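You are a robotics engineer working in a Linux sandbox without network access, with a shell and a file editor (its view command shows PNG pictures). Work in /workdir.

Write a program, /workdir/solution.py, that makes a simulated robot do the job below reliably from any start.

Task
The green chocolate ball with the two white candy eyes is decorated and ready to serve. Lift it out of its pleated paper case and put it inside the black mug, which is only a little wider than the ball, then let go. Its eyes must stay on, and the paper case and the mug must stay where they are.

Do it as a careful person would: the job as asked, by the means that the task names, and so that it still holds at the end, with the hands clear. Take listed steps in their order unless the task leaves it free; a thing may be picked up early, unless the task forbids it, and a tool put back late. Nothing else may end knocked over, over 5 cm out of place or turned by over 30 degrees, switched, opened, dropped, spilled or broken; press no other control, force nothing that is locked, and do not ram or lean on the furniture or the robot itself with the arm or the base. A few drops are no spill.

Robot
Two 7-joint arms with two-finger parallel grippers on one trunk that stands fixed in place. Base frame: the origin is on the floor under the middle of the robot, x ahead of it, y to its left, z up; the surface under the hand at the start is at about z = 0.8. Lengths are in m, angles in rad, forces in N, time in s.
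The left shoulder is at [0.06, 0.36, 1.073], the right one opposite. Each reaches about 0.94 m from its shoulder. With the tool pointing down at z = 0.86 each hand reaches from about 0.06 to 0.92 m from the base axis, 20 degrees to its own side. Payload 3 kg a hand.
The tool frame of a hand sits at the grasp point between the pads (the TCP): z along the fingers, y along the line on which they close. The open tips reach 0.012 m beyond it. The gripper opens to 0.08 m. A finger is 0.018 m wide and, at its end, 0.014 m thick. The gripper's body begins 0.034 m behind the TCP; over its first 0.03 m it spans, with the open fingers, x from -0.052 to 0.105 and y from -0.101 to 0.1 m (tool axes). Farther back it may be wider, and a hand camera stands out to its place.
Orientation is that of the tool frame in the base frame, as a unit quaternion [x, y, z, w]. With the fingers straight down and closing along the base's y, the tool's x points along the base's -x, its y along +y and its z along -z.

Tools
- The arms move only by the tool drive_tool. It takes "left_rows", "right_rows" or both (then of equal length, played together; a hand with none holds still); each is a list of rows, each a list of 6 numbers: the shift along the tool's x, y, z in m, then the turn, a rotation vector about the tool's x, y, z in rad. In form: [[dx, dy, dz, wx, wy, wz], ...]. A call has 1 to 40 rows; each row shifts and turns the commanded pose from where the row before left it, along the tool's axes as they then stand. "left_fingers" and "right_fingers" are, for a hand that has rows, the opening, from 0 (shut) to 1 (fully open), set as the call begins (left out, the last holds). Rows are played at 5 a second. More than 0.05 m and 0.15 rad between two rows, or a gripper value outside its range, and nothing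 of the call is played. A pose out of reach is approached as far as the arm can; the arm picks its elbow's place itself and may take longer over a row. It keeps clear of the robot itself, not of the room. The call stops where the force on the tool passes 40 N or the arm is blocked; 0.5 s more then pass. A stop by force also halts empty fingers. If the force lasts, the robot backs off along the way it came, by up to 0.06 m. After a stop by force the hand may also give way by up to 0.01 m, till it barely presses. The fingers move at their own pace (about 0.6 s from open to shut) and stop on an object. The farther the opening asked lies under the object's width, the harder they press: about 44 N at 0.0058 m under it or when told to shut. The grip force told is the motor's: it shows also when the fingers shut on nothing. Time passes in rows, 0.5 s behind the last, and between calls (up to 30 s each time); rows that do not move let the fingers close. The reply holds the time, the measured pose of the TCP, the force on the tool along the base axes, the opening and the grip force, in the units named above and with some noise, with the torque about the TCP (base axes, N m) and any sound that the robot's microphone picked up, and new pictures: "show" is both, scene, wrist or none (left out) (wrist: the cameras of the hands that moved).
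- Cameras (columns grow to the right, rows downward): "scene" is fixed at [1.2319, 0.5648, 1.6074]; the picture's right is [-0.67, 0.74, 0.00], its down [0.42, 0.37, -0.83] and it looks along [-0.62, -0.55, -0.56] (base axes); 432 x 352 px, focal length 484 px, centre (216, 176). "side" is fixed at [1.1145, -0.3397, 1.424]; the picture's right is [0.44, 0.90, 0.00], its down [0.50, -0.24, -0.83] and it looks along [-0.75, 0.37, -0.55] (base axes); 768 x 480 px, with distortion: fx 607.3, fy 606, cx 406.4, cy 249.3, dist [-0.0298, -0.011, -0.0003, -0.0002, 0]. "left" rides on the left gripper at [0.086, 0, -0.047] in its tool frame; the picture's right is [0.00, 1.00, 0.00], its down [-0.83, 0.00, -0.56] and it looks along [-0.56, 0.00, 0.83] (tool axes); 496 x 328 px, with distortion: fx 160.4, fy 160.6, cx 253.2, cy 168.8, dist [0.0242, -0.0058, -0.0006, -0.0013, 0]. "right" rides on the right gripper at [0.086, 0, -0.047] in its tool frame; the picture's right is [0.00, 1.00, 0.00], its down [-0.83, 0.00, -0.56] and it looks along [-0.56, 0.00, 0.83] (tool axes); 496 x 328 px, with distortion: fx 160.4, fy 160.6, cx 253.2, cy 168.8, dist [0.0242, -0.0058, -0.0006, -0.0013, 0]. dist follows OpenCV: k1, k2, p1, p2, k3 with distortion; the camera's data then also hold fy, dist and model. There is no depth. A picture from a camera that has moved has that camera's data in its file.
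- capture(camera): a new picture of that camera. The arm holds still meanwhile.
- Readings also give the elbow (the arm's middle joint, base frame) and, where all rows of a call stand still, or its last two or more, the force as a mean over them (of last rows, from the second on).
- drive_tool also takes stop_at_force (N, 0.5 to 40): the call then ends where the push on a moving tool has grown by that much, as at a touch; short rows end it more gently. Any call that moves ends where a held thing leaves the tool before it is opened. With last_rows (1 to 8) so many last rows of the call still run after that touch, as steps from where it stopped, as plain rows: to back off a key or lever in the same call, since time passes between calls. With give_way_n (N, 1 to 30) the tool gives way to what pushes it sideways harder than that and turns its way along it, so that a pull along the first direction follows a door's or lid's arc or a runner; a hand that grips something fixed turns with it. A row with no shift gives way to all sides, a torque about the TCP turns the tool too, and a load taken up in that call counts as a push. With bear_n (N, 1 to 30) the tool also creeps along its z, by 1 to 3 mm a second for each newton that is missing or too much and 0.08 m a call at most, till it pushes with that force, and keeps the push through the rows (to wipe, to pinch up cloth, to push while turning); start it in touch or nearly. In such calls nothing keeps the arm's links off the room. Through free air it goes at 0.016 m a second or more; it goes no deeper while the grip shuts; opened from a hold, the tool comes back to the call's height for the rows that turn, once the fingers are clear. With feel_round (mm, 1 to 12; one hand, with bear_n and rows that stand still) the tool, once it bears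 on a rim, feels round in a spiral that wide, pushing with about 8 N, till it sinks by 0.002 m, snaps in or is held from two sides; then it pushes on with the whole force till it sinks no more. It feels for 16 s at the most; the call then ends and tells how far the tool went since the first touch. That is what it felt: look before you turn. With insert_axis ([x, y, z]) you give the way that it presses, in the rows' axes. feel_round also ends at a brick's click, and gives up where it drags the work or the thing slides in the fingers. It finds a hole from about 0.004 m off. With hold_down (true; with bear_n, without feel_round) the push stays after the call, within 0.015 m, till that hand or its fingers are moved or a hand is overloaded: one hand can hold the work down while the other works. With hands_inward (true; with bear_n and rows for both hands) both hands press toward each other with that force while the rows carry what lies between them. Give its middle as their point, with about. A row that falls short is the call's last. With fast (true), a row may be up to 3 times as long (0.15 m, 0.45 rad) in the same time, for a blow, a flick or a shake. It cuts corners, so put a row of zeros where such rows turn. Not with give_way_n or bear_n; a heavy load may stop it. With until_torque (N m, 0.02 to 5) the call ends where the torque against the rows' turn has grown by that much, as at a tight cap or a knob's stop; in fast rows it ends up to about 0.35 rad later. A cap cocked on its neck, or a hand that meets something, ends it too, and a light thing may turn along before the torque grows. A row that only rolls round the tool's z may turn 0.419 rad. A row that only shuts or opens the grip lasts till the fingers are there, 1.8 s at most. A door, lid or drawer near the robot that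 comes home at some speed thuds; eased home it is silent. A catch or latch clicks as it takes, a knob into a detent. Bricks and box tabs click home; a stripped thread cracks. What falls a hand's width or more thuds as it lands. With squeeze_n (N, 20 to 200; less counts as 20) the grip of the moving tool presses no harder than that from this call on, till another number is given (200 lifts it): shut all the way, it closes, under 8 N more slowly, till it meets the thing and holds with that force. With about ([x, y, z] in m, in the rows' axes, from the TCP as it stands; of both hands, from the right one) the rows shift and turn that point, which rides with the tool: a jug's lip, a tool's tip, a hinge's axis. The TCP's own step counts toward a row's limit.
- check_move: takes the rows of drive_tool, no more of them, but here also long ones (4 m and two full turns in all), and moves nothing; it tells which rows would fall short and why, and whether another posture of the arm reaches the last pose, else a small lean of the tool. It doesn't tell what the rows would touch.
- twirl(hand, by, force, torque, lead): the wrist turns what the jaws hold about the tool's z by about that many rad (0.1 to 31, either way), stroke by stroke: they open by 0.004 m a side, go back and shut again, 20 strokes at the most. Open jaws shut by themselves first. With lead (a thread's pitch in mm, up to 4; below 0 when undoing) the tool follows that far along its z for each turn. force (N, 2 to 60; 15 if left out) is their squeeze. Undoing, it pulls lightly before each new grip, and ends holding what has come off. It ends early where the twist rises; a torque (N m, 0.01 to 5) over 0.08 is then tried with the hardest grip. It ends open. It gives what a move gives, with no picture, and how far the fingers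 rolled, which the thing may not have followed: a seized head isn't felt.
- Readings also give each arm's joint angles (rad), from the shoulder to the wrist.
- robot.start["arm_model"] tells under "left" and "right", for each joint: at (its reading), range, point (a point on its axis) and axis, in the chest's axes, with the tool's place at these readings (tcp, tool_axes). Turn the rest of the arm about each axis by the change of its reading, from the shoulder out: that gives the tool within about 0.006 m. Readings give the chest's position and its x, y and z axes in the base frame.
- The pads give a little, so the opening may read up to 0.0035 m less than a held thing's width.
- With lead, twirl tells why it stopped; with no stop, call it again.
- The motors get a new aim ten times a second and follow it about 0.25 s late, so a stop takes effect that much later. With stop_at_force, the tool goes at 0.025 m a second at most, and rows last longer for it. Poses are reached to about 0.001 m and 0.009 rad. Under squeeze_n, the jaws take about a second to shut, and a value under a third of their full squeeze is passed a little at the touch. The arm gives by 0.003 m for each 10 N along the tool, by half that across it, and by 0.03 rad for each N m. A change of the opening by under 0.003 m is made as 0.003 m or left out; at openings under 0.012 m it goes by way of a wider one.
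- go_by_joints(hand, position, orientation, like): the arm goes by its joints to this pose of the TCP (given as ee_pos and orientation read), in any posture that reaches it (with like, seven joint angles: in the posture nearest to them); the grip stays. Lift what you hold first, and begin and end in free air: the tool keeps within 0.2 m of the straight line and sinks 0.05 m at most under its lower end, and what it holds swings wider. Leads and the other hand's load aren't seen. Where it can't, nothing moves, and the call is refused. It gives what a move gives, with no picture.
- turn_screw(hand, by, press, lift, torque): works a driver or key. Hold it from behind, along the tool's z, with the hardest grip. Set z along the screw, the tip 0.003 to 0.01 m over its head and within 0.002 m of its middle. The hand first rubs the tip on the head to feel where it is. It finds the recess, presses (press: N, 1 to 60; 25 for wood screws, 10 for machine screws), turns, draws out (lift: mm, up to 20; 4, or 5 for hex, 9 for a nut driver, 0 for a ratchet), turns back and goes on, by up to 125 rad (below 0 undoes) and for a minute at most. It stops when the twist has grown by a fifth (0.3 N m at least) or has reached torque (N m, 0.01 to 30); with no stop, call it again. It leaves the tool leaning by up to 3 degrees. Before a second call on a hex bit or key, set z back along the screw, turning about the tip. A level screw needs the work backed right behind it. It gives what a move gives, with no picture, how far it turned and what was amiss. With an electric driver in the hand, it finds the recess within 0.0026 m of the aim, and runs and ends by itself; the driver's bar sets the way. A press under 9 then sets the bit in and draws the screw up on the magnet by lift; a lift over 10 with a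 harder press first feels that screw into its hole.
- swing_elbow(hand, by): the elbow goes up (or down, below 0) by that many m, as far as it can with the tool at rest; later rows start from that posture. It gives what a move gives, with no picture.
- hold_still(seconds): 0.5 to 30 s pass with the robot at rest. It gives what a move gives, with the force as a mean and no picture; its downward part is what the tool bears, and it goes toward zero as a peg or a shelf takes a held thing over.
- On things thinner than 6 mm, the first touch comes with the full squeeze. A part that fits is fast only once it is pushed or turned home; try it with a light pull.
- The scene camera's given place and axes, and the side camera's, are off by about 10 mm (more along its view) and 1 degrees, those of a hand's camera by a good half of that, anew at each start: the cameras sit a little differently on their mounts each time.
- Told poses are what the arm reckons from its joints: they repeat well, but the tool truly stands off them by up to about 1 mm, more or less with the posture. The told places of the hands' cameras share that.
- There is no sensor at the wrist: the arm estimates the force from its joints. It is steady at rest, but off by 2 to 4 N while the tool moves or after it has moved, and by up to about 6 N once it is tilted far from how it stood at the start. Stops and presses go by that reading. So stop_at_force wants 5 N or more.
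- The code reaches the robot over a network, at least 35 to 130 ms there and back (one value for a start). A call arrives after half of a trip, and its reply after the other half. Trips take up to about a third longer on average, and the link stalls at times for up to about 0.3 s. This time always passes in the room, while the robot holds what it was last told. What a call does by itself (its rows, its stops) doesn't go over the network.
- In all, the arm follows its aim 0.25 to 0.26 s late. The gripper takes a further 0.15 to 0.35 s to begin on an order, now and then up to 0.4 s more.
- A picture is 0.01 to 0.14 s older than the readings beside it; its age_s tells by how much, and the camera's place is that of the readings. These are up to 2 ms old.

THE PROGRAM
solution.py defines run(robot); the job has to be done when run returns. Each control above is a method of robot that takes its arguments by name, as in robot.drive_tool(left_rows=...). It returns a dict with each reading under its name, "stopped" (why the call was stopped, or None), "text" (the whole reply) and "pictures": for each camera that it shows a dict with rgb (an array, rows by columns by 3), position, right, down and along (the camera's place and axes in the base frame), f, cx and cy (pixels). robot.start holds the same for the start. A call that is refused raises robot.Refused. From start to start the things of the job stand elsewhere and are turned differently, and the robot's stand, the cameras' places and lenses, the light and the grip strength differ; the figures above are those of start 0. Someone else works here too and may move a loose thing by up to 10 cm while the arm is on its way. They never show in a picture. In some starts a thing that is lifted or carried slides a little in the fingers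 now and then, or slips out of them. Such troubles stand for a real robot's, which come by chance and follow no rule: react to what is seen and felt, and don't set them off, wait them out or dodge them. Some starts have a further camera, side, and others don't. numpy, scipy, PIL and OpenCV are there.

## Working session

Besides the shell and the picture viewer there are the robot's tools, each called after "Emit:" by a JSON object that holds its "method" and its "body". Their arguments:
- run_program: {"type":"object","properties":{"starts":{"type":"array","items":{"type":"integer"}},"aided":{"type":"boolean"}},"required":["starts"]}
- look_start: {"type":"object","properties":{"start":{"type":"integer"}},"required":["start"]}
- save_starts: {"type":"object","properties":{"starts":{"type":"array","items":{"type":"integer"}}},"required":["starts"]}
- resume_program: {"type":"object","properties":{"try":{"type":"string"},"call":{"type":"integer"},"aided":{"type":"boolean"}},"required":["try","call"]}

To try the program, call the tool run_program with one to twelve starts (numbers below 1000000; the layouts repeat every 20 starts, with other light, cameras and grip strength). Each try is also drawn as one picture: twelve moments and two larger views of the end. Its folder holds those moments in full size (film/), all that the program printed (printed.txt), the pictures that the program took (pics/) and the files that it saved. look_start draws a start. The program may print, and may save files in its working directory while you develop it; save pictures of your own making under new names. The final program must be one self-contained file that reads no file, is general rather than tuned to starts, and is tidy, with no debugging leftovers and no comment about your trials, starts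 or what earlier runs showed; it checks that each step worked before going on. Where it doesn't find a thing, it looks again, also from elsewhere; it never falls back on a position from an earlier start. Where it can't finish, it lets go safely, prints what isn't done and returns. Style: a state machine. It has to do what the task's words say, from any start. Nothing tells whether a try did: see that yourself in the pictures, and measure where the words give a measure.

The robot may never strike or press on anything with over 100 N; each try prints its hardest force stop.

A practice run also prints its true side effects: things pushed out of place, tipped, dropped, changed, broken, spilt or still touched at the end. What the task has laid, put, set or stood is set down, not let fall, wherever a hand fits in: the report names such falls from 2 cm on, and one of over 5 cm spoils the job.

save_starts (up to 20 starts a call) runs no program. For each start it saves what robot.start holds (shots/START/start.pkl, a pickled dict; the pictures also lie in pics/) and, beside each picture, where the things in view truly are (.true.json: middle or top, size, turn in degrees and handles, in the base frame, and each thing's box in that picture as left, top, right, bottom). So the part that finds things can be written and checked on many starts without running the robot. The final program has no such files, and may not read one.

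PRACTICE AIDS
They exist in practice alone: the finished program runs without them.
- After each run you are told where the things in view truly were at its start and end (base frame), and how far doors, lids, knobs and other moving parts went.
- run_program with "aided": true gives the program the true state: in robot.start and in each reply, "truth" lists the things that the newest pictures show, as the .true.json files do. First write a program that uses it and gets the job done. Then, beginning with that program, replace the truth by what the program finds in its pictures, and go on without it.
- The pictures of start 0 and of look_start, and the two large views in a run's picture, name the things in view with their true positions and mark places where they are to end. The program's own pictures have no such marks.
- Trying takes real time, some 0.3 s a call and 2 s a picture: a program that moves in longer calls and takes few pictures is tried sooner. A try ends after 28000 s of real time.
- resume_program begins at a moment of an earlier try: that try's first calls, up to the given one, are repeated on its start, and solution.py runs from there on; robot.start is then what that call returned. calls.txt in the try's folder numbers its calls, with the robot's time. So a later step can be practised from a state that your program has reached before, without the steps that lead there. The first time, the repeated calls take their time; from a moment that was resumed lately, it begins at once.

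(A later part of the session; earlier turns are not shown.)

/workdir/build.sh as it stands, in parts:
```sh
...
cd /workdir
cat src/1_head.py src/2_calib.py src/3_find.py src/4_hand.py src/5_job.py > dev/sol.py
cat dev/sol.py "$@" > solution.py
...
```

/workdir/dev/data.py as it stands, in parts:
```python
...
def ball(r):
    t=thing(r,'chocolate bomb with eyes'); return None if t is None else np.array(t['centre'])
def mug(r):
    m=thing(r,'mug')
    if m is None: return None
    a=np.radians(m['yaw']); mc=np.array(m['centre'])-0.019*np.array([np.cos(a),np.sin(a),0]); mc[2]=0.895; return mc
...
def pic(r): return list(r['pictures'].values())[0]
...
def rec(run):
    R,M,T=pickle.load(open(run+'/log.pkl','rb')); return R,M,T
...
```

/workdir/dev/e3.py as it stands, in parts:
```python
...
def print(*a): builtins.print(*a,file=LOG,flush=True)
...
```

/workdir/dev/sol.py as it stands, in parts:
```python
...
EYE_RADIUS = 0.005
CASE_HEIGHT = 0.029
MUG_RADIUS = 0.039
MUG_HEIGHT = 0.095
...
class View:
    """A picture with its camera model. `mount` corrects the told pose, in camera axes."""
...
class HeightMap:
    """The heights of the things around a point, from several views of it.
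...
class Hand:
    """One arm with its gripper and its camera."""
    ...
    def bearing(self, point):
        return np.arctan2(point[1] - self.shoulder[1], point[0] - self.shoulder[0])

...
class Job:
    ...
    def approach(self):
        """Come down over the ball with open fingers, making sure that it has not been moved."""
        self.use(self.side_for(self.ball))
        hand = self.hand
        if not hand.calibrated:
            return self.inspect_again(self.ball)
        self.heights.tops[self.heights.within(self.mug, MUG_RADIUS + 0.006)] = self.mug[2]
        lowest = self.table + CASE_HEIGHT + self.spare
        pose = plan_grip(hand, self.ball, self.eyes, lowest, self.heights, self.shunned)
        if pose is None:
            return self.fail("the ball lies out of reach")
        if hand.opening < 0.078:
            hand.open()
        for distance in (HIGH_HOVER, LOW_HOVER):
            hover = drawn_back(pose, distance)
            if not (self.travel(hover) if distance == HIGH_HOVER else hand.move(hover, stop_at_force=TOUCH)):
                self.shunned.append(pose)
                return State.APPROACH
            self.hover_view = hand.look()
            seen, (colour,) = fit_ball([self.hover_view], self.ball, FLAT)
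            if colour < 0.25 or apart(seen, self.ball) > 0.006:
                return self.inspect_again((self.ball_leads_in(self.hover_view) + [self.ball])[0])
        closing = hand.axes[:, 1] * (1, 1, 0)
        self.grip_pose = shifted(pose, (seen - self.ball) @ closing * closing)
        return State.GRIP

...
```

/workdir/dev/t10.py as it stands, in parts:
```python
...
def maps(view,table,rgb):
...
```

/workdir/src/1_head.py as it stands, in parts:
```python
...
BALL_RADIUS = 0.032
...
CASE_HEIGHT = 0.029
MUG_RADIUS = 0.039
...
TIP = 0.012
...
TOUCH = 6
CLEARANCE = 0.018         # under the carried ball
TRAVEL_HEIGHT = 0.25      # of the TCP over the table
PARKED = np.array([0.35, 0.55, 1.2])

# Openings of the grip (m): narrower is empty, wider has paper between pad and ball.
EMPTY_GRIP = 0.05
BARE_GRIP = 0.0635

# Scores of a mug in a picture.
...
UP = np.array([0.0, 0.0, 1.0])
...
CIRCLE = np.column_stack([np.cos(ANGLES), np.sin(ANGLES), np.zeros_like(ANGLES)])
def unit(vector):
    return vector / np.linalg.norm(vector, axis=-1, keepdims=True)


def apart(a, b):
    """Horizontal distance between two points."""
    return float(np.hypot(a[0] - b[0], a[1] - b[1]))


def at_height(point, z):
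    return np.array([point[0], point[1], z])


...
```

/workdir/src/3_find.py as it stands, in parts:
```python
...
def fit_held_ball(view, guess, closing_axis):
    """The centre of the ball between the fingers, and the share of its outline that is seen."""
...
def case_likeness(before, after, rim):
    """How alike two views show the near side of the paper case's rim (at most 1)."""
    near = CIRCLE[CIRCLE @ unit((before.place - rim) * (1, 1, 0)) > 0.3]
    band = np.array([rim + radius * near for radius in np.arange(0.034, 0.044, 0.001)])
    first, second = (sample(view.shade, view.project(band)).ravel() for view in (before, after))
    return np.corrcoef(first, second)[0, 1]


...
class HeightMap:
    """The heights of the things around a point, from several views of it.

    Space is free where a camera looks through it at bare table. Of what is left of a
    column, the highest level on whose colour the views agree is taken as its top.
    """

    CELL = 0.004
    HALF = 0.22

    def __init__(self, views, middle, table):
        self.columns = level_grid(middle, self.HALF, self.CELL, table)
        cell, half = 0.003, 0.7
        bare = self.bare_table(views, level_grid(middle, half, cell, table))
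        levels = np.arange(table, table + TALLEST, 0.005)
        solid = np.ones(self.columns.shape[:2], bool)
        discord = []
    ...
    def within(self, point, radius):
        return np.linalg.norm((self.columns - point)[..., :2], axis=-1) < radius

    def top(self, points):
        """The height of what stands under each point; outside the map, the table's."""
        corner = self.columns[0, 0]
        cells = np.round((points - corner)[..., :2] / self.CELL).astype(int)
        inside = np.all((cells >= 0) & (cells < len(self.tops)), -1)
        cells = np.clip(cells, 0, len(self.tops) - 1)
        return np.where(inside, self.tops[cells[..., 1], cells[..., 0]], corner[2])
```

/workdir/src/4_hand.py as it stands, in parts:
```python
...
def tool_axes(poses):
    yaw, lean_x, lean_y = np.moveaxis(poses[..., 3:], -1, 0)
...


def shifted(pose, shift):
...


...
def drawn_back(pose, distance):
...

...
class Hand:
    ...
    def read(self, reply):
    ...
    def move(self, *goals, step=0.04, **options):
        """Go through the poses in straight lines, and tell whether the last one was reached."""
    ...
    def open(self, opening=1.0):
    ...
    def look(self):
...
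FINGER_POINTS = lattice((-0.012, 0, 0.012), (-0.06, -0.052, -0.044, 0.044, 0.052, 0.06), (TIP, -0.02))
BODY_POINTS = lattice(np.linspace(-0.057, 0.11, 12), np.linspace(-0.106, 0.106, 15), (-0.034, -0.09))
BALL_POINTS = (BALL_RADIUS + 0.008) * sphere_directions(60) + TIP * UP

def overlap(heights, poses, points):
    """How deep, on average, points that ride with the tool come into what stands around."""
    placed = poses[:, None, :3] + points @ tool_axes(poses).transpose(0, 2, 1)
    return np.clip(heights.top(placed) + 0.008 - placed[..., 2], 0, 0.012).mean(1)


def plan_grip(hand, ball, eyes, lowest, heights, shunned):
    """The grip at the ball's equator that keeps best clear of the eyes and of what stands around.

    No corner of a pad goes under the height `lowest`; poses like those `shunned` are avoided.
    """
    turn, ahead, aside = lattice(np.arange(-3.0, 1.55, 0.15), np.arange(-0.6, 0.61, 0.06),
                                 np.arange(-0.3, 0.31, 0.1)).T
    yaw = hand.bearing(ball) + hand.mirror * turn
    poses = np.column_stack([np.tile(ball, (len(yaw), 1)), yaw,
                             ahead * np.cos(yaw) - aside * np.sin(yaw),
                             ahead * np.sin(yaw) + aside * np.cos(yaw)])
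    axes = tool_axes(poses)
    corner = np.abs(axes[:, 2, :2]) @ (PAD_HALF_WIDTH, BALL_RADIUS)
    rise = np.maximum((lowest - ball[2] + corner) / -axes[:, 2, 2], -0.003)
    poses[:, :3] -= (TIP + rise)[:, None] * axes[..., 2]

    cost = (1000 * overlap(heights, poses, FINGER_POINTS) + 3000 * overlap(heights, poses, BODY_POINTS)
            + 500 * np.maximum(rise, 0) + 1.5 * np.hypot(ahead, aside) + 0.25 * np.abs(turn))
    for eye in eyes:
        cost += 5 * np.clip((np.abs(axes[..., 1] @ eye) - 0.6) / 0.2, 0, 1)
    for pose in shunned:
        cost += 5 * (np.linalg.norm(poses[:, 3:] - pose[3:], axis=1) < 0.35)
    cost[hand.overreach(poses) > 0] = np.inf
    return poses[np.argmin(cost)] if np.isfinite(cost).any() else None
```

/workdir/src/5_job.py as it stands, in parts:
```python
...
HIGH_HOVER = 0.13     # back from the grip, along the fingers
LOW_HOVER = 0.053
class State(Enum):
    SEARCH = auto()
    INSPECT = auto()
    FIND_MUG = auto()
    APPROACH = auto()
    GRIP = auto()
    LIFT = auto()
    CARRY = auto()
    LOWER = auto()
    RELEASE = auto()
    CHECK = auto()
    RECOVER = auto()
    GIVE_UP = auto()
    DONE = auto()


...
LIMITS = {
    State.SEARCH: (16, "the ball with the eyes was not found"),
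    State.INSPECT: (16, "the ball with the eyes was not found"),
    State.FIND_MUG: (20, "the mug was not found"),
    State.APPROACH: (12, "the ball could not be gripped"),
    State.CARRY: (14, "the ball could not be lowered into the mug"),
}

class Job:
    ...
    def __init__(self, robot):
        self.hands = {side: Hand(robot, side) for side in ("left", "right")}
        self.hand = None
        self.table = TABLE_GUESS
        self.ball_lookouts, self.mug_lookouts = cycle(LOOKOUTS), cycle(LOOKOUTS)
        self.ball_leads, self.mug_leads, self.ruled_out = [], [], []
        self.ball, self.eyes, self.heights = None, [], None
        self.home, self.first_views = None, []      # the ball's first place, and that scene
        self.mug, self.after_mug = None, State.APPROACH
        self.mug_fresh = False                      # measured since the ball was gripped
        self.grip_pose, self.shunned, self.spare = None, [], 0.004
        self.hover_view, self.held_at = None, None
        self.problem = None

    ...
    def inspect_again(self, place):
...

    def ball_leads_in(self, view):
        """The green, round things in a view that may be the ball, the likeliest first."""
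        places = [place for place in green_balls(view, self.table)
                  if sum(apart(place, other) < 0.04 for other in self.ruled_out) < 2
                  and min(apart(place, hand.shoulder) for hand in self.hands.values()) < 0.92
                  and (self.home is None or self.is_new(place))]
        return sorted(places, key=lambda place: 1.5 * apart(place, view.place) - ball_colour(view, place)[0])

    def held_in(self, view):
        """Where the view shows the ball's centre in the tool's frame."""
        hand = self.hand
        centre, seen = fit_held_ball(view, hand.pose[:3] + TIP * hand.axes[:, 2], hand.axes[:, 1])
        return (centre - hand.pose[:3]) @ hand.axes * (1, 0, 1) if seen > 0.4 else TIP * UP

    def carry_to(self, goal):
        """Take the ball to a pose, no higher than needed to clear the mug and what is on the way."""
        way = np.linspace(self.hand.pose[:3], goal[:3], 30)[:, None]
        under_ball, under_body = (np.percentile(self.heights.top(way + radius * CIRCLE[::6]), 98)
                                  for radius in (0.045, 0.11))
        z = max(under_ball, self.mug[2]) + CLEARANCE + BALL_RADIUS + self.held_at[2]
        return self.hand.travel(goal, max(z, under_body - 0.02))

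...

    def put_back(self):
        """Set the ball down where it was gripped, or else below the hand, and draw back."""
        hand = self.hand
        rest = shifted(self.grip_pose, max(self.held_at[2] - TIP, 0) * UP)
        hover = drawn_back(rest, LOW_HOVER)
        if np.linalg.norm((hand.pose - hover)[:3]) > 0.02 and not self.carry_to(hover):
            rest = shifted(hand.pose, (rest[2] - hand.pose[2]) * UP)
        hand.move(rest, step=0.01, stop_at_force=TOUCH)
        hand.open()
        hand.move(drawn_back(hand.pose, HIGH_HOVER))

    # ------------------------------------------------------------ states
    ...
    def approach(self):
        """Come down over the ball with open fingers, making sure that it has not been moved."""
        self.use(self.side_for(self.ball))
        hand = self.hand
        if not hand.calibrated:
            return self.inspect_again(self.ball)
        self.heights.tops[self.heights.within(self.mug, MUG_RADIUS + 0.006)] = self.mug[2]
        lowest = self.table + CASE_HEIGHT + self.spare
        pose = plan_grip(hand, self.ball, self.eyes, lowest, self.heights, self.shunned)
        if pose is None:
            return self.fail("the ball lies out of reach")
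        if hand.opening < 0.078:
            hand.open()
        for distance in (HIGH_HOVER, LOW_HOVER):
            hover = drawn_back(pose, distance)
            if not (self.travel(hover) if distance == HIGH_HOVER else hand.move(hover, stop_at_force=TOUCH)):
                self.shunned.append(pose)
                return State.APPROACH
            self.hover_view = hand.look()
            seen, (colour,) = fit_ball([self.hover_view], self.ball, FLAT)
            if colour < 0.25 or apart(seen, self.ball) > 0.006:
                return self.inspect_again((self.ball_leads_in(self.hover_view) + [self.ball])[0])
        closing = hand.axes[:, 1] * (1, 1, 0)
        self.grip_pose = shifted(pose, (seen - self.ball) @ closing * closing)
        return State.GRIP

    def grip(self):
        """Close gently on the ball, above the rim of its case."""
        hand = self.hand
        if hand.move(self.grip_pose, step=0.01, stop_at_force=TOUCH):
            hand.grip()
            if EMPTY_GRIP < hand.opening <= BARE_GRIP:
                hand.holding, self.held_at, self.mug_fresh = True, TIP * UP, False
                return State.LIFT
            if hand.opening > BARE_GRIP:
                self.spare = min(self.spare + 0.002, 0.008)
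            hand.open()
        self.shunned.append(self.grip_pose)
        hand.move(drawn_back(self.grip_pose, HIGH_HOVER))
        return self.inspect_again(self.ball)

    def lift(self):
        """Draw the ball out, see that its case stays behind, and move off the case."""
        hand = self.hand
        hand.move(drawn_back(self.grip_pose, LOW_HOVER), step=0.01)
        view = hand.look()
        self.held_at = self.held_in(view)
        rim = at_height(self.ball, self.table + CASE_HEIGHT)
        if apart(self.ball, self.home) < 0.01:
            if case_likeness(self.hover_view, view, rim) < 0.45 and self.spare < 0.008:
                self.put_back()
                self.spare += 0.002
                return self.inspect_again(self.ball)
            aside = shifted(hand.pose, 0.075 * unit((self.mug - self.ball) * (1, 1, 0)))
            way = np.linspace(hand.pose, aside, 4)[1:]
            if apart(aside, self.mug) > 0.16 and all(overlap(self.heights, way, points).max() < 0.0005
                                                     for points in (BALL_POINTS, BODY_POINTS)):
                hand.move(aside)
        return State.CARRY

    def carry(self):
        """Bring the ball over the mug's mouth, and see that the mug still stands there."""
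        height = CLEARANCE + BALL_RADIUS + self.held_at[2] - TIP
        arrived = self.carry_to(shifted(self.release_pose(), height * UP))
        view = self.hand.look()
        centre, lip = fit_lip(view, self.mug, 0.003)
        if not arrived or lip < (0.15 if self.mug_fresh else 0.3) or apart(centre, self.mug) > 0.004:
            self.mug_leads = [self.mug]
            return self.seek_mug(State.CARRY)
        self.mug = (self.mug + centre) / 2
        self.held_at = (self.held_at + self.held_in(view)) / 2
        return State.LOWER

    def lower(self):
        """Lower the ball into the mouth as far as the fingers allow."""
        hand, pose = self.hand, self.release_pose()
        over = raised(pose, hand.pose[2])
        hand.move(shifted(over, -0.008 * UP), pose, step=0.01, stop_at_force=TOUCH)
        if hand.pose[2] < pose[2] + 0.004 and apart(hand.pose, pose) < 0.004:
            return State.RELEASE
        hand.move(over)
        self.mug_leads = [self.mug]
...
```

Emit:
{"method": "run_program", "body": {"starts": [44,46,47,53,56,58], "aided": true}}

```text
start 44: the program ran to its end; ended at 114 s after 70 calls; force stops 0; side effects: none; picture: runs/011_start44/film.png
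truly, at the start (base frame, m): chocolate bomb with eyes middle [0.811, 0.053, 0.833], turned -90.0 degrees; mug middle [0.552, -0.179, 0.847], turned -118.0 degrees; round piping nozzle middle [0.672, -0.394, 0.814], turned -4.0 degrees; left eye of the bomb middle [0.805, 0.06, 0.866], turned -79.0 degrees; short flameless candle middle [0.848, -0.188, 0.875], turned -50.0 degrees; right eye of the bomb middle [0.813, 0.044, 0.866], turned -116.0 degrees; grass piping nozzle middle [0.751, -0.394, 0.814], turned -177.0 degrees; skeleton hand ornament middle [0.798, 0.218, 0.821], turned -90.0 degrees; round-tip piping bag middle [0.669, -0.488, 0.82]; paper case of the bomb with eyes middle [0.812, 0.05, 0.815], turned -70.0 degrees
truly, at the end (base frame, m): chocolate bomb with eyes middle [0.506, 0.323, 0.832], turned 104.0 degrees; mug middle [0.552, -0.179, 0.847], turned -118.0 degrees; left eye of the bomb middle [0.494, 0.294, 0.818], turned 93.0 degrees; right eye of the bomb middle [0.499, 0.305, 0.804], turned 123.0 degrees; skeleton hand ornament middle [0.798, 0.218, 0.821], turned -90.0 degrees; remote off button middle [0.716, 0.57, 0.815], slid to -0.0 (shut 0.0, open 0.002); paper case of the bomb with eyes middle [0.812, 0.05, 0.815], turned -70.0 degrees; candle remote middle [0.73, 0.57, 0.807], turned -90.0 degrees
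truly, parts that move: remote off button slides from 0 (shut) to 2 (open) mm: -0 at the start, -0 to -0 on the way, -0 at the end; remote on button slides from 0 (shut) to 2 (open) mm: -0 at the start, -0 to -0 on the way, -0 at the end
[('aside',([0,1,-3],0.0616)),('grip',([-1,1,5],0.0622)),([-2,1,5],0.0622),([-2,0,5],0.0622),([-1,1,5],0.0622),([-2,1,5],0.0622),'LOSTcarry3',('grip',([0,0,5],0.0622)),([0,0,5],0.0622),([-1,0,5],0.0622),([0,0,5],0.0622),([0,0,5],0.0622),'LOSTcarry3',('grip',([0,0,6],0.0622)),([0,0,3],0.0622),([1,0,3],0.0622),([0,0,3],0.0622),'LOSTcarry2',('grip',([1,-1,5],0.0622)),([1,0,5],0.0622),'LOSTcarry0']

start 46: the program ran to its end; ended at 51 s after 29 calls; force stops 0; side effects: none; picture: runs/011_start46/film.png
truly, at the start (base frame, m): chocolate bomb with eyes middle [0.812, 0.103, 0.833], turned -90.0 degrees; mug middle [0.584, -0.151, 0.847], turned -77.0 degrees; right eye of the bomb middle [0.813, 0.093, 0.866], turned -116.0 degrees; skeleton hand ornament middle [0.798, 0.267, 0.821], turned -90.0 degrees; paper case of the bomb with eyes middle [0.812, 0.1, 0.815], turned -70.0 degrees; bat stopper middle [0.959, 0.053, 0.934], turned -95.0 degrees; food brush middle [0.883, 0.07, 0.842], turned -111.0 degrees; round piping nozzle middle [0.672, -0.344, 0.814], turned -4.0 degrees; small bowl middle [0.867, 0.044, 0.82], turned -90.0 degrees; string lights middle [0.911, 0.128, 0.81]; tall flameless candle middle [1.009, 0.165, 0.895], turned -90.0 degrees; resin skull middle [0.984, 0.312, 0.875], turned -50.0 degrees; lace cloth middle [0.937, 0.13, 0.8], its own corners [[0.638, 0.53, 0.8], [0.638, -0.27, 0.8], [1.235, -0.27, 0.8], [1.235, 0.53, 0.8]], 100% lying open; round-tip piping bag middle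 [0.669, -0.438, 0.82]; potion bottle middle [0.959, 0.053, 0.858], turned -95.0 degrees; skull stopper middle [0.956, -0.072, 0.945], turned -108.0 degrees
truly, at the end (base frame, m): chocolate bomb with eyes middle [0.599, 0.021, 0.832], turned -103.0 degrees; mug middle [0.584, -0.151, 0.847], turned -77.0 degrees; left eye of the bomb middle [0.595, 0.029, 0.865], turned -92.0 degrees; right eye of the bomb middle [0.599, 0.011, 0.865], turned -129.0 degrees; paper case of the bomb with eyes middle [0.812, 0.1, 0.815], turned -70.0 degrees; short flameless candle middle [0.848, -0.138, 0.875], turned -50.0 degrees; small bowl middle [0.867, 0.044, 0.82], turned -90.0 degrees; food brush middle [0.883, 0.07, 0.842], turned -111.0 degrees; bat stopper middle [0.959, 0.053, 0.934], turned -95.0 degrees; skull stopper middle [0.956, -0.072, 0.945], turned -108.0 degrees; skeleton hand ornament middle [0.798, 0.267, 0.821], turned -90.0 degrees; string lights middle [0.911, 0.128, 0.81]; potion bottle middle [0.959, 0.053, 0.858], turned -95.0 degrees; potion bottle middle [0.956, -0.072, 0.864], turned -108.0 degrees; lace cloth middle [0.937, 0.13, 0.8], its own corners [[0.638, 0.53, 0.8], [0.638, -0.27, 0.8], [1.235, -0.27, 0.8], [1.235, 0.53, 0.8]], 100% lying open; round piping nozzle middle [0.672, -0.344, 0.814], turned -4.0 degrees
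truly, parts that move: remote off button slides from 0 (shut) to 2 (open) mm: -0 at the start, -0 to -0 on the way, -0 at the end; remote on button slides from 0 (shut) to 2 (open) mm: -0 at the start, -0 to -0 on the way, -0 at the end
[('aside',([0,0,4],0.0621)),('grip',([-1,0,5],0.0621)),([0,1,6],0.0621),([0,0,6],0.0621),([0,0,5],0.0621),([-1,0,6],0.0621),([0,1,6],0.0621)]

start 47: the program ran to its end; ended at 49 s after 29 calls; force stops 0; side effects: none; picture: runs/011_start47/film.png
truly, at the start (base frame, m): chocolate bomb with eyes middle [0.762, 0.053, 0.833], turned -90.0 degrees; mug middle [0.416, -0.251, 0.847], turned -111.0 degrees; left eye of the bomb middle [0.756, 0.059, 0.866], turned -79.0 degrees; right eye of the bomb middle [0.763, 0.043, 0.866], turned -116.0 degrees; paper case of the bomb with eyes middle [0.762, 0.05, 0.815], turned -70.0 degrees; skeleton hand ornament middle [0.748, 0.217, 0.821], turned -90.0 degrees; bat stopper middle [0.909, 0.003, 0.934], turned -95.0 degrees; food brush middle [0.833, 0.02, 0.842], turned -111.0 degrees; small bowl middle [0.817, -0.006, 0.82], turned -90.0 degrees; string lights middle [0.861, 0.078, 0.81]; round piping nozzle middle [0.622, -0.394, 0.814], turned -4.0 degrees; tall flameless candle middle [0.959, 0.115, 0.895], turned -90.0 degrees; skull stopper middle [0.906, -0.122, 0.945], turned -108.0 degrees; potion bottle middle [0.909, 0.003, 0.858], turned -95.0 degrees; lace cloth middle [0.887, 0.08, 0.8], its own corners [[0.588, 0.48, 0.8], [0.588, -0.32, 0.8], [1.185, -0.32, 0.8], [1.185, 0.48, 0.8]], 100% lying open; resin skull middle [0.934, 0.262, 0.875], turned -50.0 degrees
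truly, at the end (base frame, m): chocolate bomb with eyes middle [0.6, 0.021, 0.832], turned -99.0 degrees; mug middle [0.416, -0.251, 0.847], turned -111.0 degrees; left eye of the bomb middle [0.595, 0.028, 0.865], turned -87.0 degrees; right eye of the bomb middle [0.601, 0.011, 0.865], turned -125.0 degrees; paper case of the bomb with eyes middle [0.762, 0.05, 0.815], turned -70.0 degrees; food brush middle [0.833, 0.02, 0.842], turned -111.0 degrees; small bowl middle [0.817, -0.006, 0.82], turned -90.0 degrees; short flameless candle middle [0.798, -0.188, 0.875], turned -50.0 degrees; skeleton hand ornament middle [0.748, 0.217, 0.821], turned -90.0 degrees; bat stopper middle [0.909, 0.003, 0.934], turned -95.0 degrees; string lights middle [0.861, 0.078, 0.81]; skull stopper middle [0.906, -0.122, 0.945], turned -108.0 degrees; potion bottle middle [0.909, 0.003, 0.858], turned -95.0 degrees; lace cloth middle [0.887, 0.08, 0.8], its own corners [[0.588, 0.48, 0.8], [0.588, -0.32, 0.8], [1.185, -0.32, 0.8], [1.185, 0.48, 0.8]], 100% lying open; potion bottle middle [0.906, -0.122, 0.864], turned -108.0 degrees; tall flameless candle middle [0.959, 0.115, 0.895], turned -90.0 degrees
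truly, parts that move: left table drawer slides from 0 (shut) to 360 (open) mm: 0 at the start, 0 to 0 on the way, 0 at the end; remote off button slides from 0 (shut) to 2 (open) mm: -0 at the start, -0 to -0 on the way, -0 at the end; remote on button slides from 0 (shut) to 2 (open) mm: -0 at the start, -0 to -0 on the way, -0 at the end; string lights switch slides from -12 (shut) to 0 (open) mm: -0 at the start, -0 to -0 on the way, -0 at the end
[('aside',([-1,0,-3],0.0617)),('grip',([-1,0,5],0.0621)),([0,0,-1],0.0618),([-1,0,0],0.0618),([0,1,0],0.0618),([-1,1,0],0.0618),([-1,0,-1],0.0618)]

start 53: the program ran to its end; ended at 66 s after 38 calls; force stops 0; side effects: black mug was pushed out of place; picture: runs/011_start53/film.png
truly, at the start (base frame, m): chocolate bomb with eyes middle [0.812, 0.053, 0.833], turned -90.0 degrees; mug middle [0.57, 0.03, 0.847], turned 15.0 degrees; short flameless candle middle [0.848, -0.188, 0.875], turned -50.0 degrees; round piping nozzle middle [0.672, -0.394, 0.814], turned -4.0 degrees; right eye of the bomb middle [0.813, 0.043, 0.866], turned -116.0 degrees; left eye of the bomb middle [0.806, 0.059, 0.866], turned -79.0 degrees; grass piping nozzle middle [0.751, -0.394, 0.814], turned -177.0 degrees; skeleton hand ornament middle [0.798, 0.217, 0.821], turned -90.0 degrees; skull stopper middle [0.956, -0.122, 0.945], turned -108.0 degrees
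truly, at the end (base frame, m): chocolate bomb with eyes middle [0.614, 0.03, 0.832], turned 180.0 degrees; mug middle [0.556, -0.018, 0.847], turned -6.0 degrees; right eye of the bomb middle [0.606, 0.053, 0.809], turned -152.0 degrees; left eye of the bomb middle [0.622, 0.047, 0.804], turned 163.0 degrees; paper case of the bomb with eyes middle [0.811, 0.049, 0.815], turned -70.0 degrees; food brush middle [0.883, 0.02, 0.842], turned -111.0 degrees; small bowl middle [0.867, -0.006, 0.82], turned -90.0 degrees; skeleton hand ornament middle [0.798, 0.217, 0.821], turned -90.0 degrees; short flameless candle middle [0.848, -0.188, 0.875], turned -50.0 degrees; bat stopper middle [0.959, 0.003, 0.934], turned -95.0 degrees; string lights middle [0.911, 0.078, 0.81]; skull stopper middle [0.956, -0.122, 0.945], turned -108.0 degrees; potion bottle middle [0.959, 0.003, 0.858], turned -95.0 degrees; lace cloth middle [0.937, 0.08, 0.8], its own corners [[0.638, 0.48, 0.8], [0.638, -0.32, 0.8], [1.235, -0.32, 0.8], [1.235, 0.48, 0.8]], 100% lying open; potion bottle middle [0.956, -0.122, 0.864], turned -108.0 degrees; tall flameless candle middle [1.009, 0.115, 0.895], turned -90.0 degrees
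truly, parts that move: left table drawer slides from 0 (shut) to 360 (open) mm: 0 at the start, 0 to 0 on the way, 0 at the end; remote off button slides from 0 (shut) to 2 (open) mm: -0 at the start, -0 to -0 on the way, -0 at the end; remote on button slides from 0 (shut) to 2 (open) mm: -0 at the start, -0 to -0 on the way, -0 at the end
[('aside',([0,0,3],0.062)),('grip',([-87,47,-17],0.0)),'LOSTlift',('grip',([0,0,5],0.0623)),([0,0,1],0.0618),([1,1,1],0.0618),([0,-1,1],0.0618),([0,0,-2],0.0618),([1,0,-3],0.0618)]

start 56: the program ran to its end; ended at 50 s after 29 calls; force stops 0; side effects: none; picture: runs/011_start56/film.png
truly, at the start (base frame, m): chocolate bomb with eyes middle [0.762, 0.103, 0.833], turned -90.0 degrees; mug middle [0.468, -0.047, 0.847], turned -33.0 degrees; left eye of the bomb middle [0.756, 0.109, 0.866], turned -79.0 degrees; round piping nozzle middle [0.622, -0.344, 0.814], turned -4.0 degrees; right eye of the bomb middle [0.763, 0.093, 0.866], turned -116.0 degrees; skeleton hand ornament middle [0.748, 0.267, 0.821], turned -90.0 degrees; short flameless candle middle [0.798, -0.138, 0.875], turned -50.0 degrees; grass piping nozzle middle [0.701, -0.344, 0.814], turned -177.0 degrees; round-tip piping bag middle [0.619, -0.438, 0.82]; paper case of the bomb with eyes middle [0.762, 0.1, 0.815], turned -70.0 degrees; grass-tip piping bag middle [0.702, -0.438, 0.821]
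truly, at the end (base frame, m): chocolate bomb with eyes middle [0.6, 0.02, 0.832], turned -103.0 degrees; mug middle [0.468, -0.047, 0.847], turned -33.0 degrees; left eye of the bomb middle [0.596, 0.027, 0.865], turned -91.0 degrees; right eye of the bomb middle [0.6, 0.01, 0.865], turned -129.0 degrees; paper case of the bomb with eyes middle [0.762, 0.1, 0.815], turned -70.0 degrees; food brush middle [0.833, 0.07, 0.842], turned -111.0 degrees; small bowl middle [0.817, 0.044, 0.82], turned -90.0 degrees; short flameless candle middle [0.798, -0.138, 0.875], turned -50.0 degrees; bat stopper middle [0.909, 0.053, 0.934], turned -95.0 degrees; skull stopper middle [0.906, -0.072, 0.945], turned -108.0 degrees; string lights middle [0.861, 0.128, 0.81]; potion bottle middle [0.909, 0.053, 0.858], turned -95.0 degrees; skeleton hand ornament middle [0.748, 0.267, 0.821], turned -90.0 degrees; potion bottle middle [0.906, -0.072, 0.864], turned -108.0 degrees; lace cloth middle [0.887, 0.13, 0.8], its own corners [[0.588, 0.53, 0.8], [0.588, -0.27, 0.8], [1.185, -0.27, 0.8], [1.185, 0.53, 0.8]], 100% lying open; tall flameless candle middle [0.959, 0.165, 0.895], turned -90.0 degrees
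truly, parts that move: remote off button slides from 0 (shut) to 2 (open) mm: -0 at the start, -0 to -0 on the way, -0 at the end; remote on button slides from 0 (shut) to 2 (open) mm: -0 at the start, -0 to -0 on the way, -0 at the end
[('aside',([-1,-1,4],0.0621)),('grip',([0,-1,5],0.0621)),([0,0,-2],0.0617),([0,0,-8],0.0597),([0,-1,-9],0.0597),([0,1,-8],0.0597),([0,0,-9],0.0597)]

start 58: the program ran to its end; ended at 122 s after 70 calls; force stops 0; side effects: none; picture: runs/011_start58/film.png
truly, at the start (base frame, m): chocolate bomb with eyes middle [0.761, 0.003, 0.833], turned -90.0 degrees; mug middle [0.382, -0.215, 0.847], turned -157.0 degrees; round piping nozzle middle [0.622, -0.444, 0.814], turned -4.0 degrees; short flameless candle middle [0.798, -0.238, 0.875], turned -50.0 degrees; grass piping nozzle middle [0.701, -0.444, 0.814], turned -177.0 degrees; round-tip piping bag middle [0.619, -0.538, 0.82]; grass-tip piping bag middle [0.702, -0.538, 0.821]; skull stopper middle [0.906, -0.172, 0.945], turned -108.0 degrees
truly, at the end (base frame, m): chocolate bomb with eyes middle [0.602, 0.023, 0.832], turned -7.0 degrees; mug middle [0.382, -0.215, 0.847], turned -157.0 degrees; right eye of the bomb middle [0.616, 0.053, 0.841], turned -172.0 degrees; left eye of the bomb middle [0.608, 0.056, 0.826], turned 23.0 degrees; paper case of the bomb with eyes middle [0.761, -0.001, 0.815], turned -70.0 degrees; skeleton hand ornament middle [0.748, 0.168, 0.821], turned -90.0 degrees; food brush middle [0.833, -0.03, 0.842], turned -111.0 degrees; small bowl middle [0.817, -0.056, 0.82], turned -90.0 degrees; string lights middle [0.861, 0.028, 0.81]; bat stopper middle [0.909, -0.047, 0.934], turned -95.0 degrees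; lace cloth middle [0.886, 0.03, 0.8], its own corners [[0.588, 0.43, 0.8], [0.588, -0.37, 0.8], [1.185, -0.37, 0.8], [1.185, 0.43, 0.8]], 100% lying open; short flameless candle middle [0.798, -0.238, 0.875], turned -50.0 degrees; potion bottle middle [0.909, -0.047, 0.858], turned -95.0 degrees; skull stopper middle [0.906, -0.172, 0.945], turned -108.0 degrees; tall flameless candle middle [0.959, 0.065, 0.895], turned -90.0 degrees; potion bottle middle [0.906, -0.172, 0.864], turned -108.0 degrees
truly, parts that move: remote off button slides from 0 (shut) to 2 (open) mm: -0 at the start, -0 to -0 on the way, -0 at the end; remote on button slides from 0 (shut) to 2 (open) mm: -0 at the start, -0 to -0 on the way, -0 at the end; string lights switch slides from -12 (shut) to 0 (open) mm: -0 at the start, -0 to -0 on the way, -0 at the end
[('aside',([1,-1,-1],0.0619)),('grip',([2,-2,5],0.0622)),([1,-1,5],0.0622),'LOSTcarry0',('grip',([0,-1,5],0.0622)),([-1,0,5],0.0622),([-1,0,5],0.0622),([-1,0,5],0.0622),'LOSTcarry2',('grip',([0,-1,5],0.0622)),([0,0,6],0.0622),([0,0,1],0.0619),([0,0,2],0.0619),'LOSTcarry2',('grip',([0,-1,6],0.0672)),([0,0,6],0.0672),([1,-1,6],0.0672),([0,-1,5],0.0672),([0,0,5],0.0672),([0,-1,5],0.0672)]
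```

```bash
cd /workdir; cp -r src dev/src_v1; python - <<'E'
import re
def sub(path, old, new):
    s=open(path).read(); assert s.count(old)==1,(path,old,s.count(old)); open(path,'w').write(s.replace(old,new))
H,F,A,J='src/1_head.py','src/3_find.py','src/4_hand.py','src/5_job.py'
sub(H,'''CLEARANCE = 0.018         # under the carried ball
''','''DEEPEST = 0.005           # of the fingertips past the equator: the palm stays off the eyes
CLEARANCE = 0.018         # under the carried ball
MUG_BERTH = 0.175         # a ball that is carried low stays this far from the mug's axis
''')
sub(H,'''# Openings of the grip (m): narrower is empty, wider has paper between pad and ball.
EMPTY_GRIP = 0.05
BARE_GRIP = 0.0635
''','''# Openings of the grip (m): narrower is empty, wider has paper or an eye under a pad.
EMPTY_GRIP = 0.05
BARE_GRIP = 0.0629
SLIDE = 0.00025           # the grip narrows as the ball slides out past the fingertips
''')
sub(F,'HALF = 0.22','HALF = 0.3')
sub(F,'''    def top(self, points):
        """The height of what stands under each point; outside the map, the table's."""
        corner = self.columns[0, 0]
        cells = np.round((points - corner)[..., :2] / self.CELL).astype(int)
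        inside = np.all((cells >= 0) & (cells < len(self.tops)), -1)
        cells = np.clip(cells, 0, len(self.tops) - 1)
        return np.where(inside, self.tops[cells[..., 1], cells[..., 0]], corner[2])
''','''    def top(self, points, beyond=np.inf):
        """The height of what stands under each point; outside the map, `beyond`."""
        cells = np.round((points - self.columns[0, 0])[..., :2] / self.CELL).astype(int)
        inside = np.all((cells >= 0) & (cells < len(self.tops)), -1)
        cells = np.clip(cells, 0, len(self.tops) - 1)
        return np.where(inside, self.tops[cells[..., 1], cells[..., 0]], beyond)
''')
sub(A,'''def overlap(heights, poses, points):
    """How deep, on average, points that ride with the tool come into what stands around."""
    placed = poses[:, None, :3] + points @ tool_axes(poses).transpose(0, 2, 1)
    return np.clip(heights.top(placed) + 0.008 - placed[..., 2], 0, 0.012).mean(1)


def plan_grip(hand, ball, eyes, lowest, heights, shunned):
''','''def riding(poses, points):
    """Where points of the tool's frame lie at each pose: pose by point by 3."""
    return poses[:, None, :3] + points @ tool_axes(poses).transpose(0, 2, 1)


def overlap(heights, poses, points):
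    """How deep, on average, points that ride with the tool come into what stands around."""
    placed = riding(poses, points)
    return np.clip(heights.top(placed) + 0.008 - placed[..., 2], 0, 0.012).mean(1)


def meets_mug(mug, poses):
    """Whether the gripper would come close to touching the mug at each pose."""
    offset = riding(poses, np.concatenate([FINGER_POINTS, BODY_POINTS])) - mug
    return np.any((np.linalg.norm(offset[..., :2], axis=-1) < MUG_RADIUS + 0.004) & (offset[..., 2] < 0.006), 1)


def plan_grip(hand, ball, eyes, mug, lowest, heights, shunned):
''')
sub(A,"/ -axes[:, 2, 2], -0.003)","/ -axes[:, 2, 2], -DEEPEST)")
sub(A,'''            + 500 * np.maximum(rise, 0) + 1.5 * np.hypot(ahead, aside) + 0.25 * np.abs(turn))
''','''            + 10 * meets_mug(mug, poses) + 500 * np.maximum(rise, 0)
            + 1.5 * np.hypot(ahead, aside) + 0.25 * np.abs(turn))
''')
sub(J,'''    LIFT = auto()
''','''    LIFT = auto()
    MOVE_OFF = auto()
''')
sub(J,'''    State.SEARCH: (16, "the ball with the eyes was not found"),
    State.INSPECT: (16, "the ball with the eyes was not found"),
    State.FIND_MUG: (20, "the mug was not found"),
    State.APPROACH: (12, "the ball could not be gripped"),
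    State.CARRY: (14, "the ball could not be lowered into the mug"),
}''','''    State.SEARCH: (24, "the ball with the eyes was not found"),
    State.INSPECT: (28, "the ball with the eyes was not found"),
    State.FIND_MUG: (24, "the mug was not found"),
    State.APPROACH: (18, "the ball could not be gripped and held"),
    State.CARRY: (20, "the ball could not be lowered into the mug"),
}''')
sub(J,'''        self.grip_pose, self.shunned, self.spare = None, [], 0.004
        self.hover_view, self.held_at = None, None
''','''        self.case, self.spare = None, 0.003         # its place, and the pads' height over its rim
        self.grip_pose, self.shunned = None, []
        self.hover_view, self.held_at, self.grip_width = None, None, None
''')
sub(J,'''    def ball_leads_in(self, view):''','''    def in_case(self):
        """Whether the ball is taken to lie in its case: until it is known to have left it."""
        return self.case is None or apart(self.ball, self.case) < 0.05

    def ball_leads_in(self, view):''')
sub(J,'''        centre, seen = fit_held_ball(view, hand.pose[:3] + TIP * hand.axes[:, 2], hand.axes[:, 1])
        return (centre - hand.pose[:3]) @ hand.axes * (1, 0, 1) if seen > 0.4 else TIP * UP
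''','''        centre, seen = fit_held_ball(view, hand.pose[:3] + TIP * hand.axes[:, 2], hand.axes[:, 1])
        return (centre - hand.pose[:3]) @ hand.axes * (1, 0, 1) if seen > 0.4 else self.held_at
''')
sub(J,"np.percentile(self.heights.top(way + radius * CIRCLE[::6]), 98)","np.percentile(self.heights.top(way + radius * CIRCLE[::6], self.table), 98)")
sub(J,'''    def put_back(self):
        """Set the ball down where it was gripped, or else below the hand, and draw back."""
        hand = self.hand
        rest = shifted(self.grip_pose, max(self.held_at[2] - TIP, 0) * UP)
        hover = drawn_back(rest, LOW_HOVER)
        if np.linalg.norm((hand.pose - hover)[:3]) > 0.02 and not self.carry_to(hover):
            rest = shifted(hand.pose, (rest[2] - hand.pose[2]) * UP)
        hand.move(rest, step=0.01, stop_at_force=TOUCH)
        hand.open()
        hand.move(drawn_back(hand.pose, HIGH_HOVER))
''','''    def resting(self, pose):
        """The pose lowered until the held ball lies on the table."""
        centre = pose[:3] + tool_axes(pose) @ self.held_at
        return shifted(pose, (self.table + BALL_RADIUS - centre[2]) * UP)

    def set_down(self, pose):
        """Lower the ball onto what is under it, let go and draw back."""
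        hand = self.hand
        hand.move(self.resting(pose), step=0.01, stop_at_force=TOUCH)
        hand.open()
        hand.move(drawn_back(hand.pose, HIGH_HOVER))

    def put_back(self):
        """Set the ball down where it was gripped, or else below the hand."""
        hover = drawn_back(self.grip_pose, LOW_HOVER)
        there = np.linalg.norm((self.hand.pose - hover)[:3]) < 0.02 or self.carry_to(hover)
        self.set_down(self.grip_pose if there else self.hand.pose)
''')
sub(J,'''        lowest = self.table + CASE_HEIGHT + self.spare
        pose = plan_grip(hand, self.ball, self.eyes, lowest, self.heights, self.shunned)
''','''        lowest = self.table + (CASE_HEIGHT + self.spare if self.in_case() else CASE_HEIGHT / 2)
        pose = plan_grip(hand, self.ball, self.eyes, self.mug, lowest, self.heights, self.shunned)
''')
sub(J,'''                hand.holding, self.held_at, self.mug_fresh = True, TIP * UP, False
                return State.LIFT
            if hand.opening > BARE_GRIP:
                self.spare = min(self.spare + 0.002, 0.008)
            hand.open()
        self.shunned.append(self.grip_pose)
''','''                hand.holding, self.grip_width, self.mug_fresh = True, hand.opening, False
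                self.held_at = (self.ball - hand.pose[:3]) @ hand.axes * UP
                return State.LIFT
            if hand.opening > BARE_GRIP and self.in_case():
                self.spare = min(self.spare + 0.002, 0.008)
            hand.open()
        self.case = None
        self.shunned.append(self.grip_pose)
''')
s=open(J).read()
a=s.index('    def lift(self):'); b=s.index('    def carry(self):')
s=s[:a]+'''    def lift(self):
        """Draw the ball out, and see that its case stays behind."""
        self.hand.move(drawn_back(self.grip_pose, LOW_HOVER), step=0.01)
        view = self.hand.look()
        self.held_at = self.held_in(view)
        if self.in_case():
            self.case = at_height(self.ball, self.table + CASE_HEIGHT)
            if case_likeness(self.hover_view, view, self.case) < 0.45 and self.spare < 0.008:
                self.put_back()
                self.spare += 0.002
                return self.inspect_again(self.ball)
        return State.MOVE_OFF

    def move_off(self):
        """Carry the ball low toward the mug, as far as the way is free.

        The case leaves room for the very fingertips only. A ball that has slid in that
        grip is set down, to be taken deeper.
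        """
        hand, way = self.hand, []
        toward = unit((self.mug - hand.pose[:3]) * (1, 1, 0))
        for distance in np.arange(apart(hand.pose, self.mug) - MUG_BERTH, 0.01, -0.015)[::-1]:
            pose = shifted(hand.pose, distance * toward)
            if not is_free(self.heights, pose, BALL_POINTS, BODY_POINTS):
                break
            way.append(pose)
        if way:
            hand.move(way[-1])
        if self.in_case() and hand.opening < self.grip_width - SLIDE:
            for pose in reversed(way):
                spot = pose[:3] + hand.axes @ self.held_at
                if (apart(spot, self.case) > 0.08 and self.heights.is_level(spot, self.table)
                        and is_free(self.heights, self.resting(pose), FINGER_POINTS, BODY_POINTS)):
                    hand.move(pose)
                    self.held_at = self.held_in(hand.look())
                    self.set_down(pose)
                    return self.inspect_again(spot)
        return State.CARRY

'''+s[b:]
open(J,'w').write(s)
sub(A,'''def meets_mug(''','''def is_free(heights, pose, *parts):
    return all(overlap(heights, pose[None], points)[0] < 0.0005 for points in parts)


def meets_mug(''')
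sub(F,'''    def top(self, points, beyond''','''    def is_level(self, point, table):
        """Whether a ball could lie there with nothing under it."""
        return np.percentile(self.tops[self.within(point, BALL_RADIUS)], 90) < table + 0.012

    def top(self, points, beyond''')
E
sed -i 's/_spy(.plan_grip.,lambda r,h,b,\*a/_spy("plan_grip",lambda r,h,b,*a/' dev/harness.py; ./build.sh dev/harness.py; cat dev/data.py | head -40
```

```text
1140 solution.py
import sys,pickle,time,glob,os; sys.path.insert(0,'/workdir/dev')
import numpy as np, cv2
from show import grid
np.set_printoptions(precision=1,suppress=True,linewidth=200)
RUNS=sorted(glob.glob('/workdir/runs/005_start*'))
def load(run): return dict(pickle.load(open(run+'/log.pkl','rb')))
def thing(r,name):
    for t in r['truth']:
        if t['name']==name: return t
def ball(r):
    t=thing(r,'chocolate bomb with eyes'); return None if t is None else np.array(t['centre'])
def mug(r):
    m=thing(r,'mug')
    if m is None: return None
    a=np.radians(m['yaw']); mc=np.array(m['centre'])-0.019*np.array([np.cos(a),np.sin(a),0]); mc[2]=0.895; return mc
def mount(run): return pickle.load(open(run+'/mount.pkl','rb'))
def pic(r): return list(r['pictures'].values())[0]
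def bright(rgb): return np.clip((rgb[:,:,::-1]/255)**0.6*330,0,255).astype(np.uint8)
def rec(run):
    R,M,T=pickle.load(open(run+'/log.pkl','rb')); return R,M,T
def crop(view,rgb,c,R=0.032,k=1.7,size=240,marks=()):
    px=view.outline(c,R)[0]; mid=px.mean(0); r=np.ptp(px,axis=0).max()/2*k; s=size/2/r
    A=np.array([[s,0,size/2-s*mid[0]],[0,s,size/2-s*mid[1]]])
    im=cv2.warpAffine(bright(rgb),A,(size,size),flags=cv2.INTER_CUBIC)
    for (cc,col) in [(c,(255,255,0))]+list(marks):
        for p in view.outline(cc,R)[0][::4]: cv2.circle(im,tuple(np.round(A@[*p,1]).astype(int).tolist()),1,col,-1)
    return im
```

```bash
cd /workdir; python - <<'E'
def sub(path, old, new):
    s=open(path).read(); assert s.count(old)==1,(path,old,s.count(old)); open(path,'w').write(s.replace(old,new))
F,J='src/3_find.py','src/5_job.py'
sub(J,'''        self.heights.tops[self.heights.within(self.mug, MUG_RADIUS + 0.006)] = self.mug[2]
        lowest = self.table + (CASE_HEIGHT + self.spare if self.in_case() else CASE_HEIGHT / 2)
''','''        self.heights.add(self.mug, MUG_RADIUS + 0.006)
        if self.in_case():
            lowest = self.table + CASE_HEIGHT + self.spare
        else:
            lowest = self.table + BALL_RADIUS / 2
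            self.heights.add(self.case, CASE_RADIUS + 0.004)
''')
sub(F,'''    def is_level(''','''    def add(self, top, radius):
        """Enter a round thing by the middle of its top."""
        self.tops = np.maximum(self.tops, np.where(self.within(top, radius), top[2], 0))

    def is_level(''')
sub('src/1_head.py','CASE_HEIGHT = 0.029\n','CASE_RADIUS = 0.04\nCASE_HEIGHT = 0.029\n')
sub(J,'apart(spot, self.case) > 0.08','apart(spot, self.case) > 2 * CASE_RADIUS')
E
./build.sh dev/harness.py; cat > dev/t18.py <<'E'
from data import *
from sol import *
ims=[]
for run in sorted(glob.glob('/workdir/runs/00[789]_start*')):
    R,M,T=rec(run)
    ins=[r for s,r in R if s=='INSPECT'][:5]
    views=[View(pic(r),M['left']) for r in ins]
    b=ball(ins[2]); m=[mug(r) for s,r in R if mug(r) is not None][0]
    t=time.time(); H=HeightMap(views,b,T); t=time.time()-t
    H.tops[H.within(b,0.045)]=T; H.add(m,0.045)
    class Rb: start=ins[0]
    h=Hand(Rb,'left'); t2=time.time()
    p=plan_grip(h,b,[],m,T+0.032,H,[]); t2=time.time()-t2
    hv=drawn_back(p,0.053); toward=unit((m-hv[:3])*(1,1,0)); way=[]; held=(b-p[:3])@tool_axes(p)*UP
    for d in np.arange(apart(hv,m)-MUG_BERTH,0.01,-0.015)[::-1]:
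        q=shifted(hv,d*toward)
        if not is_free(H,q,BALL_POINTS,BODY_POINTS): break
        way.append(q)
    ok=''
    for q in way:
        spot=q[:3]+tool_axes(q)@held; rest=shifted(q,(T+0.032-spot[2])*UP)
        ok+= 'c' if apart(spot,b)<0.08 else 'l' if not H.is_level(spot,T) else 'f' if not is_free(H,rest,FINGER_POINTS) else 'b' if not is_free(H,rest,BODY_POINTS) else '+'
    print(run[-11:],f'{t:.1f} {t2:.1f}s lean {p[4]:.2f} {p[5]:.2f} turn {p[3]-h.bearing(b):.2f} mug {apart(hv,m):.3f} left {apart(way[-1],m) if way else -1:.3f}',ok)
    im=cv2.applyColorMap(np.clip((H.tops-T)/0.12*255,0,255).astype(np.uint8),cv2.COLORMAP_TURBO)
    for q in way: 
        c=((q[:2]-H.columns[0,0,:2])/H.CELL).astype(int); im[c[1],c[0]]=255
    ims.append(cv2.resize(im,None,fx=1.4,fy=1.4,interpolation=cv2.INTER_NEAREST))
n=len(ims); 
while len(ims)%6: ims.append(ims[0]*0)
cv2.imwrite('/workdir/v/maps.png',np.vstack([np.hstack(ims[i:i+6]) for i in range(0,len(ims),6)]))
E
cd dev; python t18.py
```

```text
1149 solution.py
007_start42 0.7 0.2s lean 0.07 -0.10 turn -0.60 mug 0.281 left 0.175 ccccc++
007_start43 0.7 0.2s lean -0.00 0.00 turn -0.45 mug 0.364 left 0.190 cccc+++++++
007_start44 0.7 0.1s lean 0.08 -0.09 turn -0.45 mug 0.330 left 0.175 cccc++++++
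007_start45 0.7 0.2s lean -0.00 0.00 turn 0.30 mug 0.394 left 0.205 cccc++++++++
007_start46 0.7 0.2s lean 0.03 -0.05 turn -0.75 mug 0.332 left 0.175 cccc+f++++
007_start47 0.7 0.2s lean 0.05 -0.03 turn -0.15 mug 0.443 left 0.220 ccccc+++++++++b
008_start43 0.7 0.2s lean -0.00 0.00 turn -0.45 mug 0.364 left 0.190 cccc+++++++
008_start48 0.7 0.2s lean -0.00 0.00 turn 0.30 mug 0.394 left 0.205 cccc++++++++
008_start49 0.6 0.1s lean -0.00 0.00 turn -0.30 mug 0.481 left 0.265 cccc++++++++++
008_start50 0.6 0.2s lean -0.00 0.00 turn -0.45 mug 0.241 left 0.175 cccc
008_start51 0.7 0.1s lean 0.04 -0.05 turn -0.60 mug 0.464 left 0.235 ccccc++++++++++
008_start52 0.7 0.2s lean 0.07 -0.10 turn -0.60 mug 0.427 left 0.205 ccccc++++++++++
009_start53 0.6 0.2s lean 0.12 -0.01 turn 0.30 mug 0.254 left 0.175 cccc+
009_start54 0.7 0.1s lean -0.00 0.00 turn -0.90 mug 0.376 left 0.175 cccc+++++++++
009_start55 0.7 0.2s lean -0.00 0.00 turn -0.45 mug 0.410 left 0.190 cccc+++++++++b
009_start56 0.7 0.2s lean -0.00 0.00 turn -0.60 mug 0.340 left 0.175 ccccc++++++
009_start57 0.7 0.2s lean -0.00 0.00 turn -0.90 mug 0.313 left 0.175 ccccc++++
009_start58 0.7 0.2s lean -0.00 0.00 turn -0.90 mug 0.418 left 0.205 ccccc+++++++++
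```

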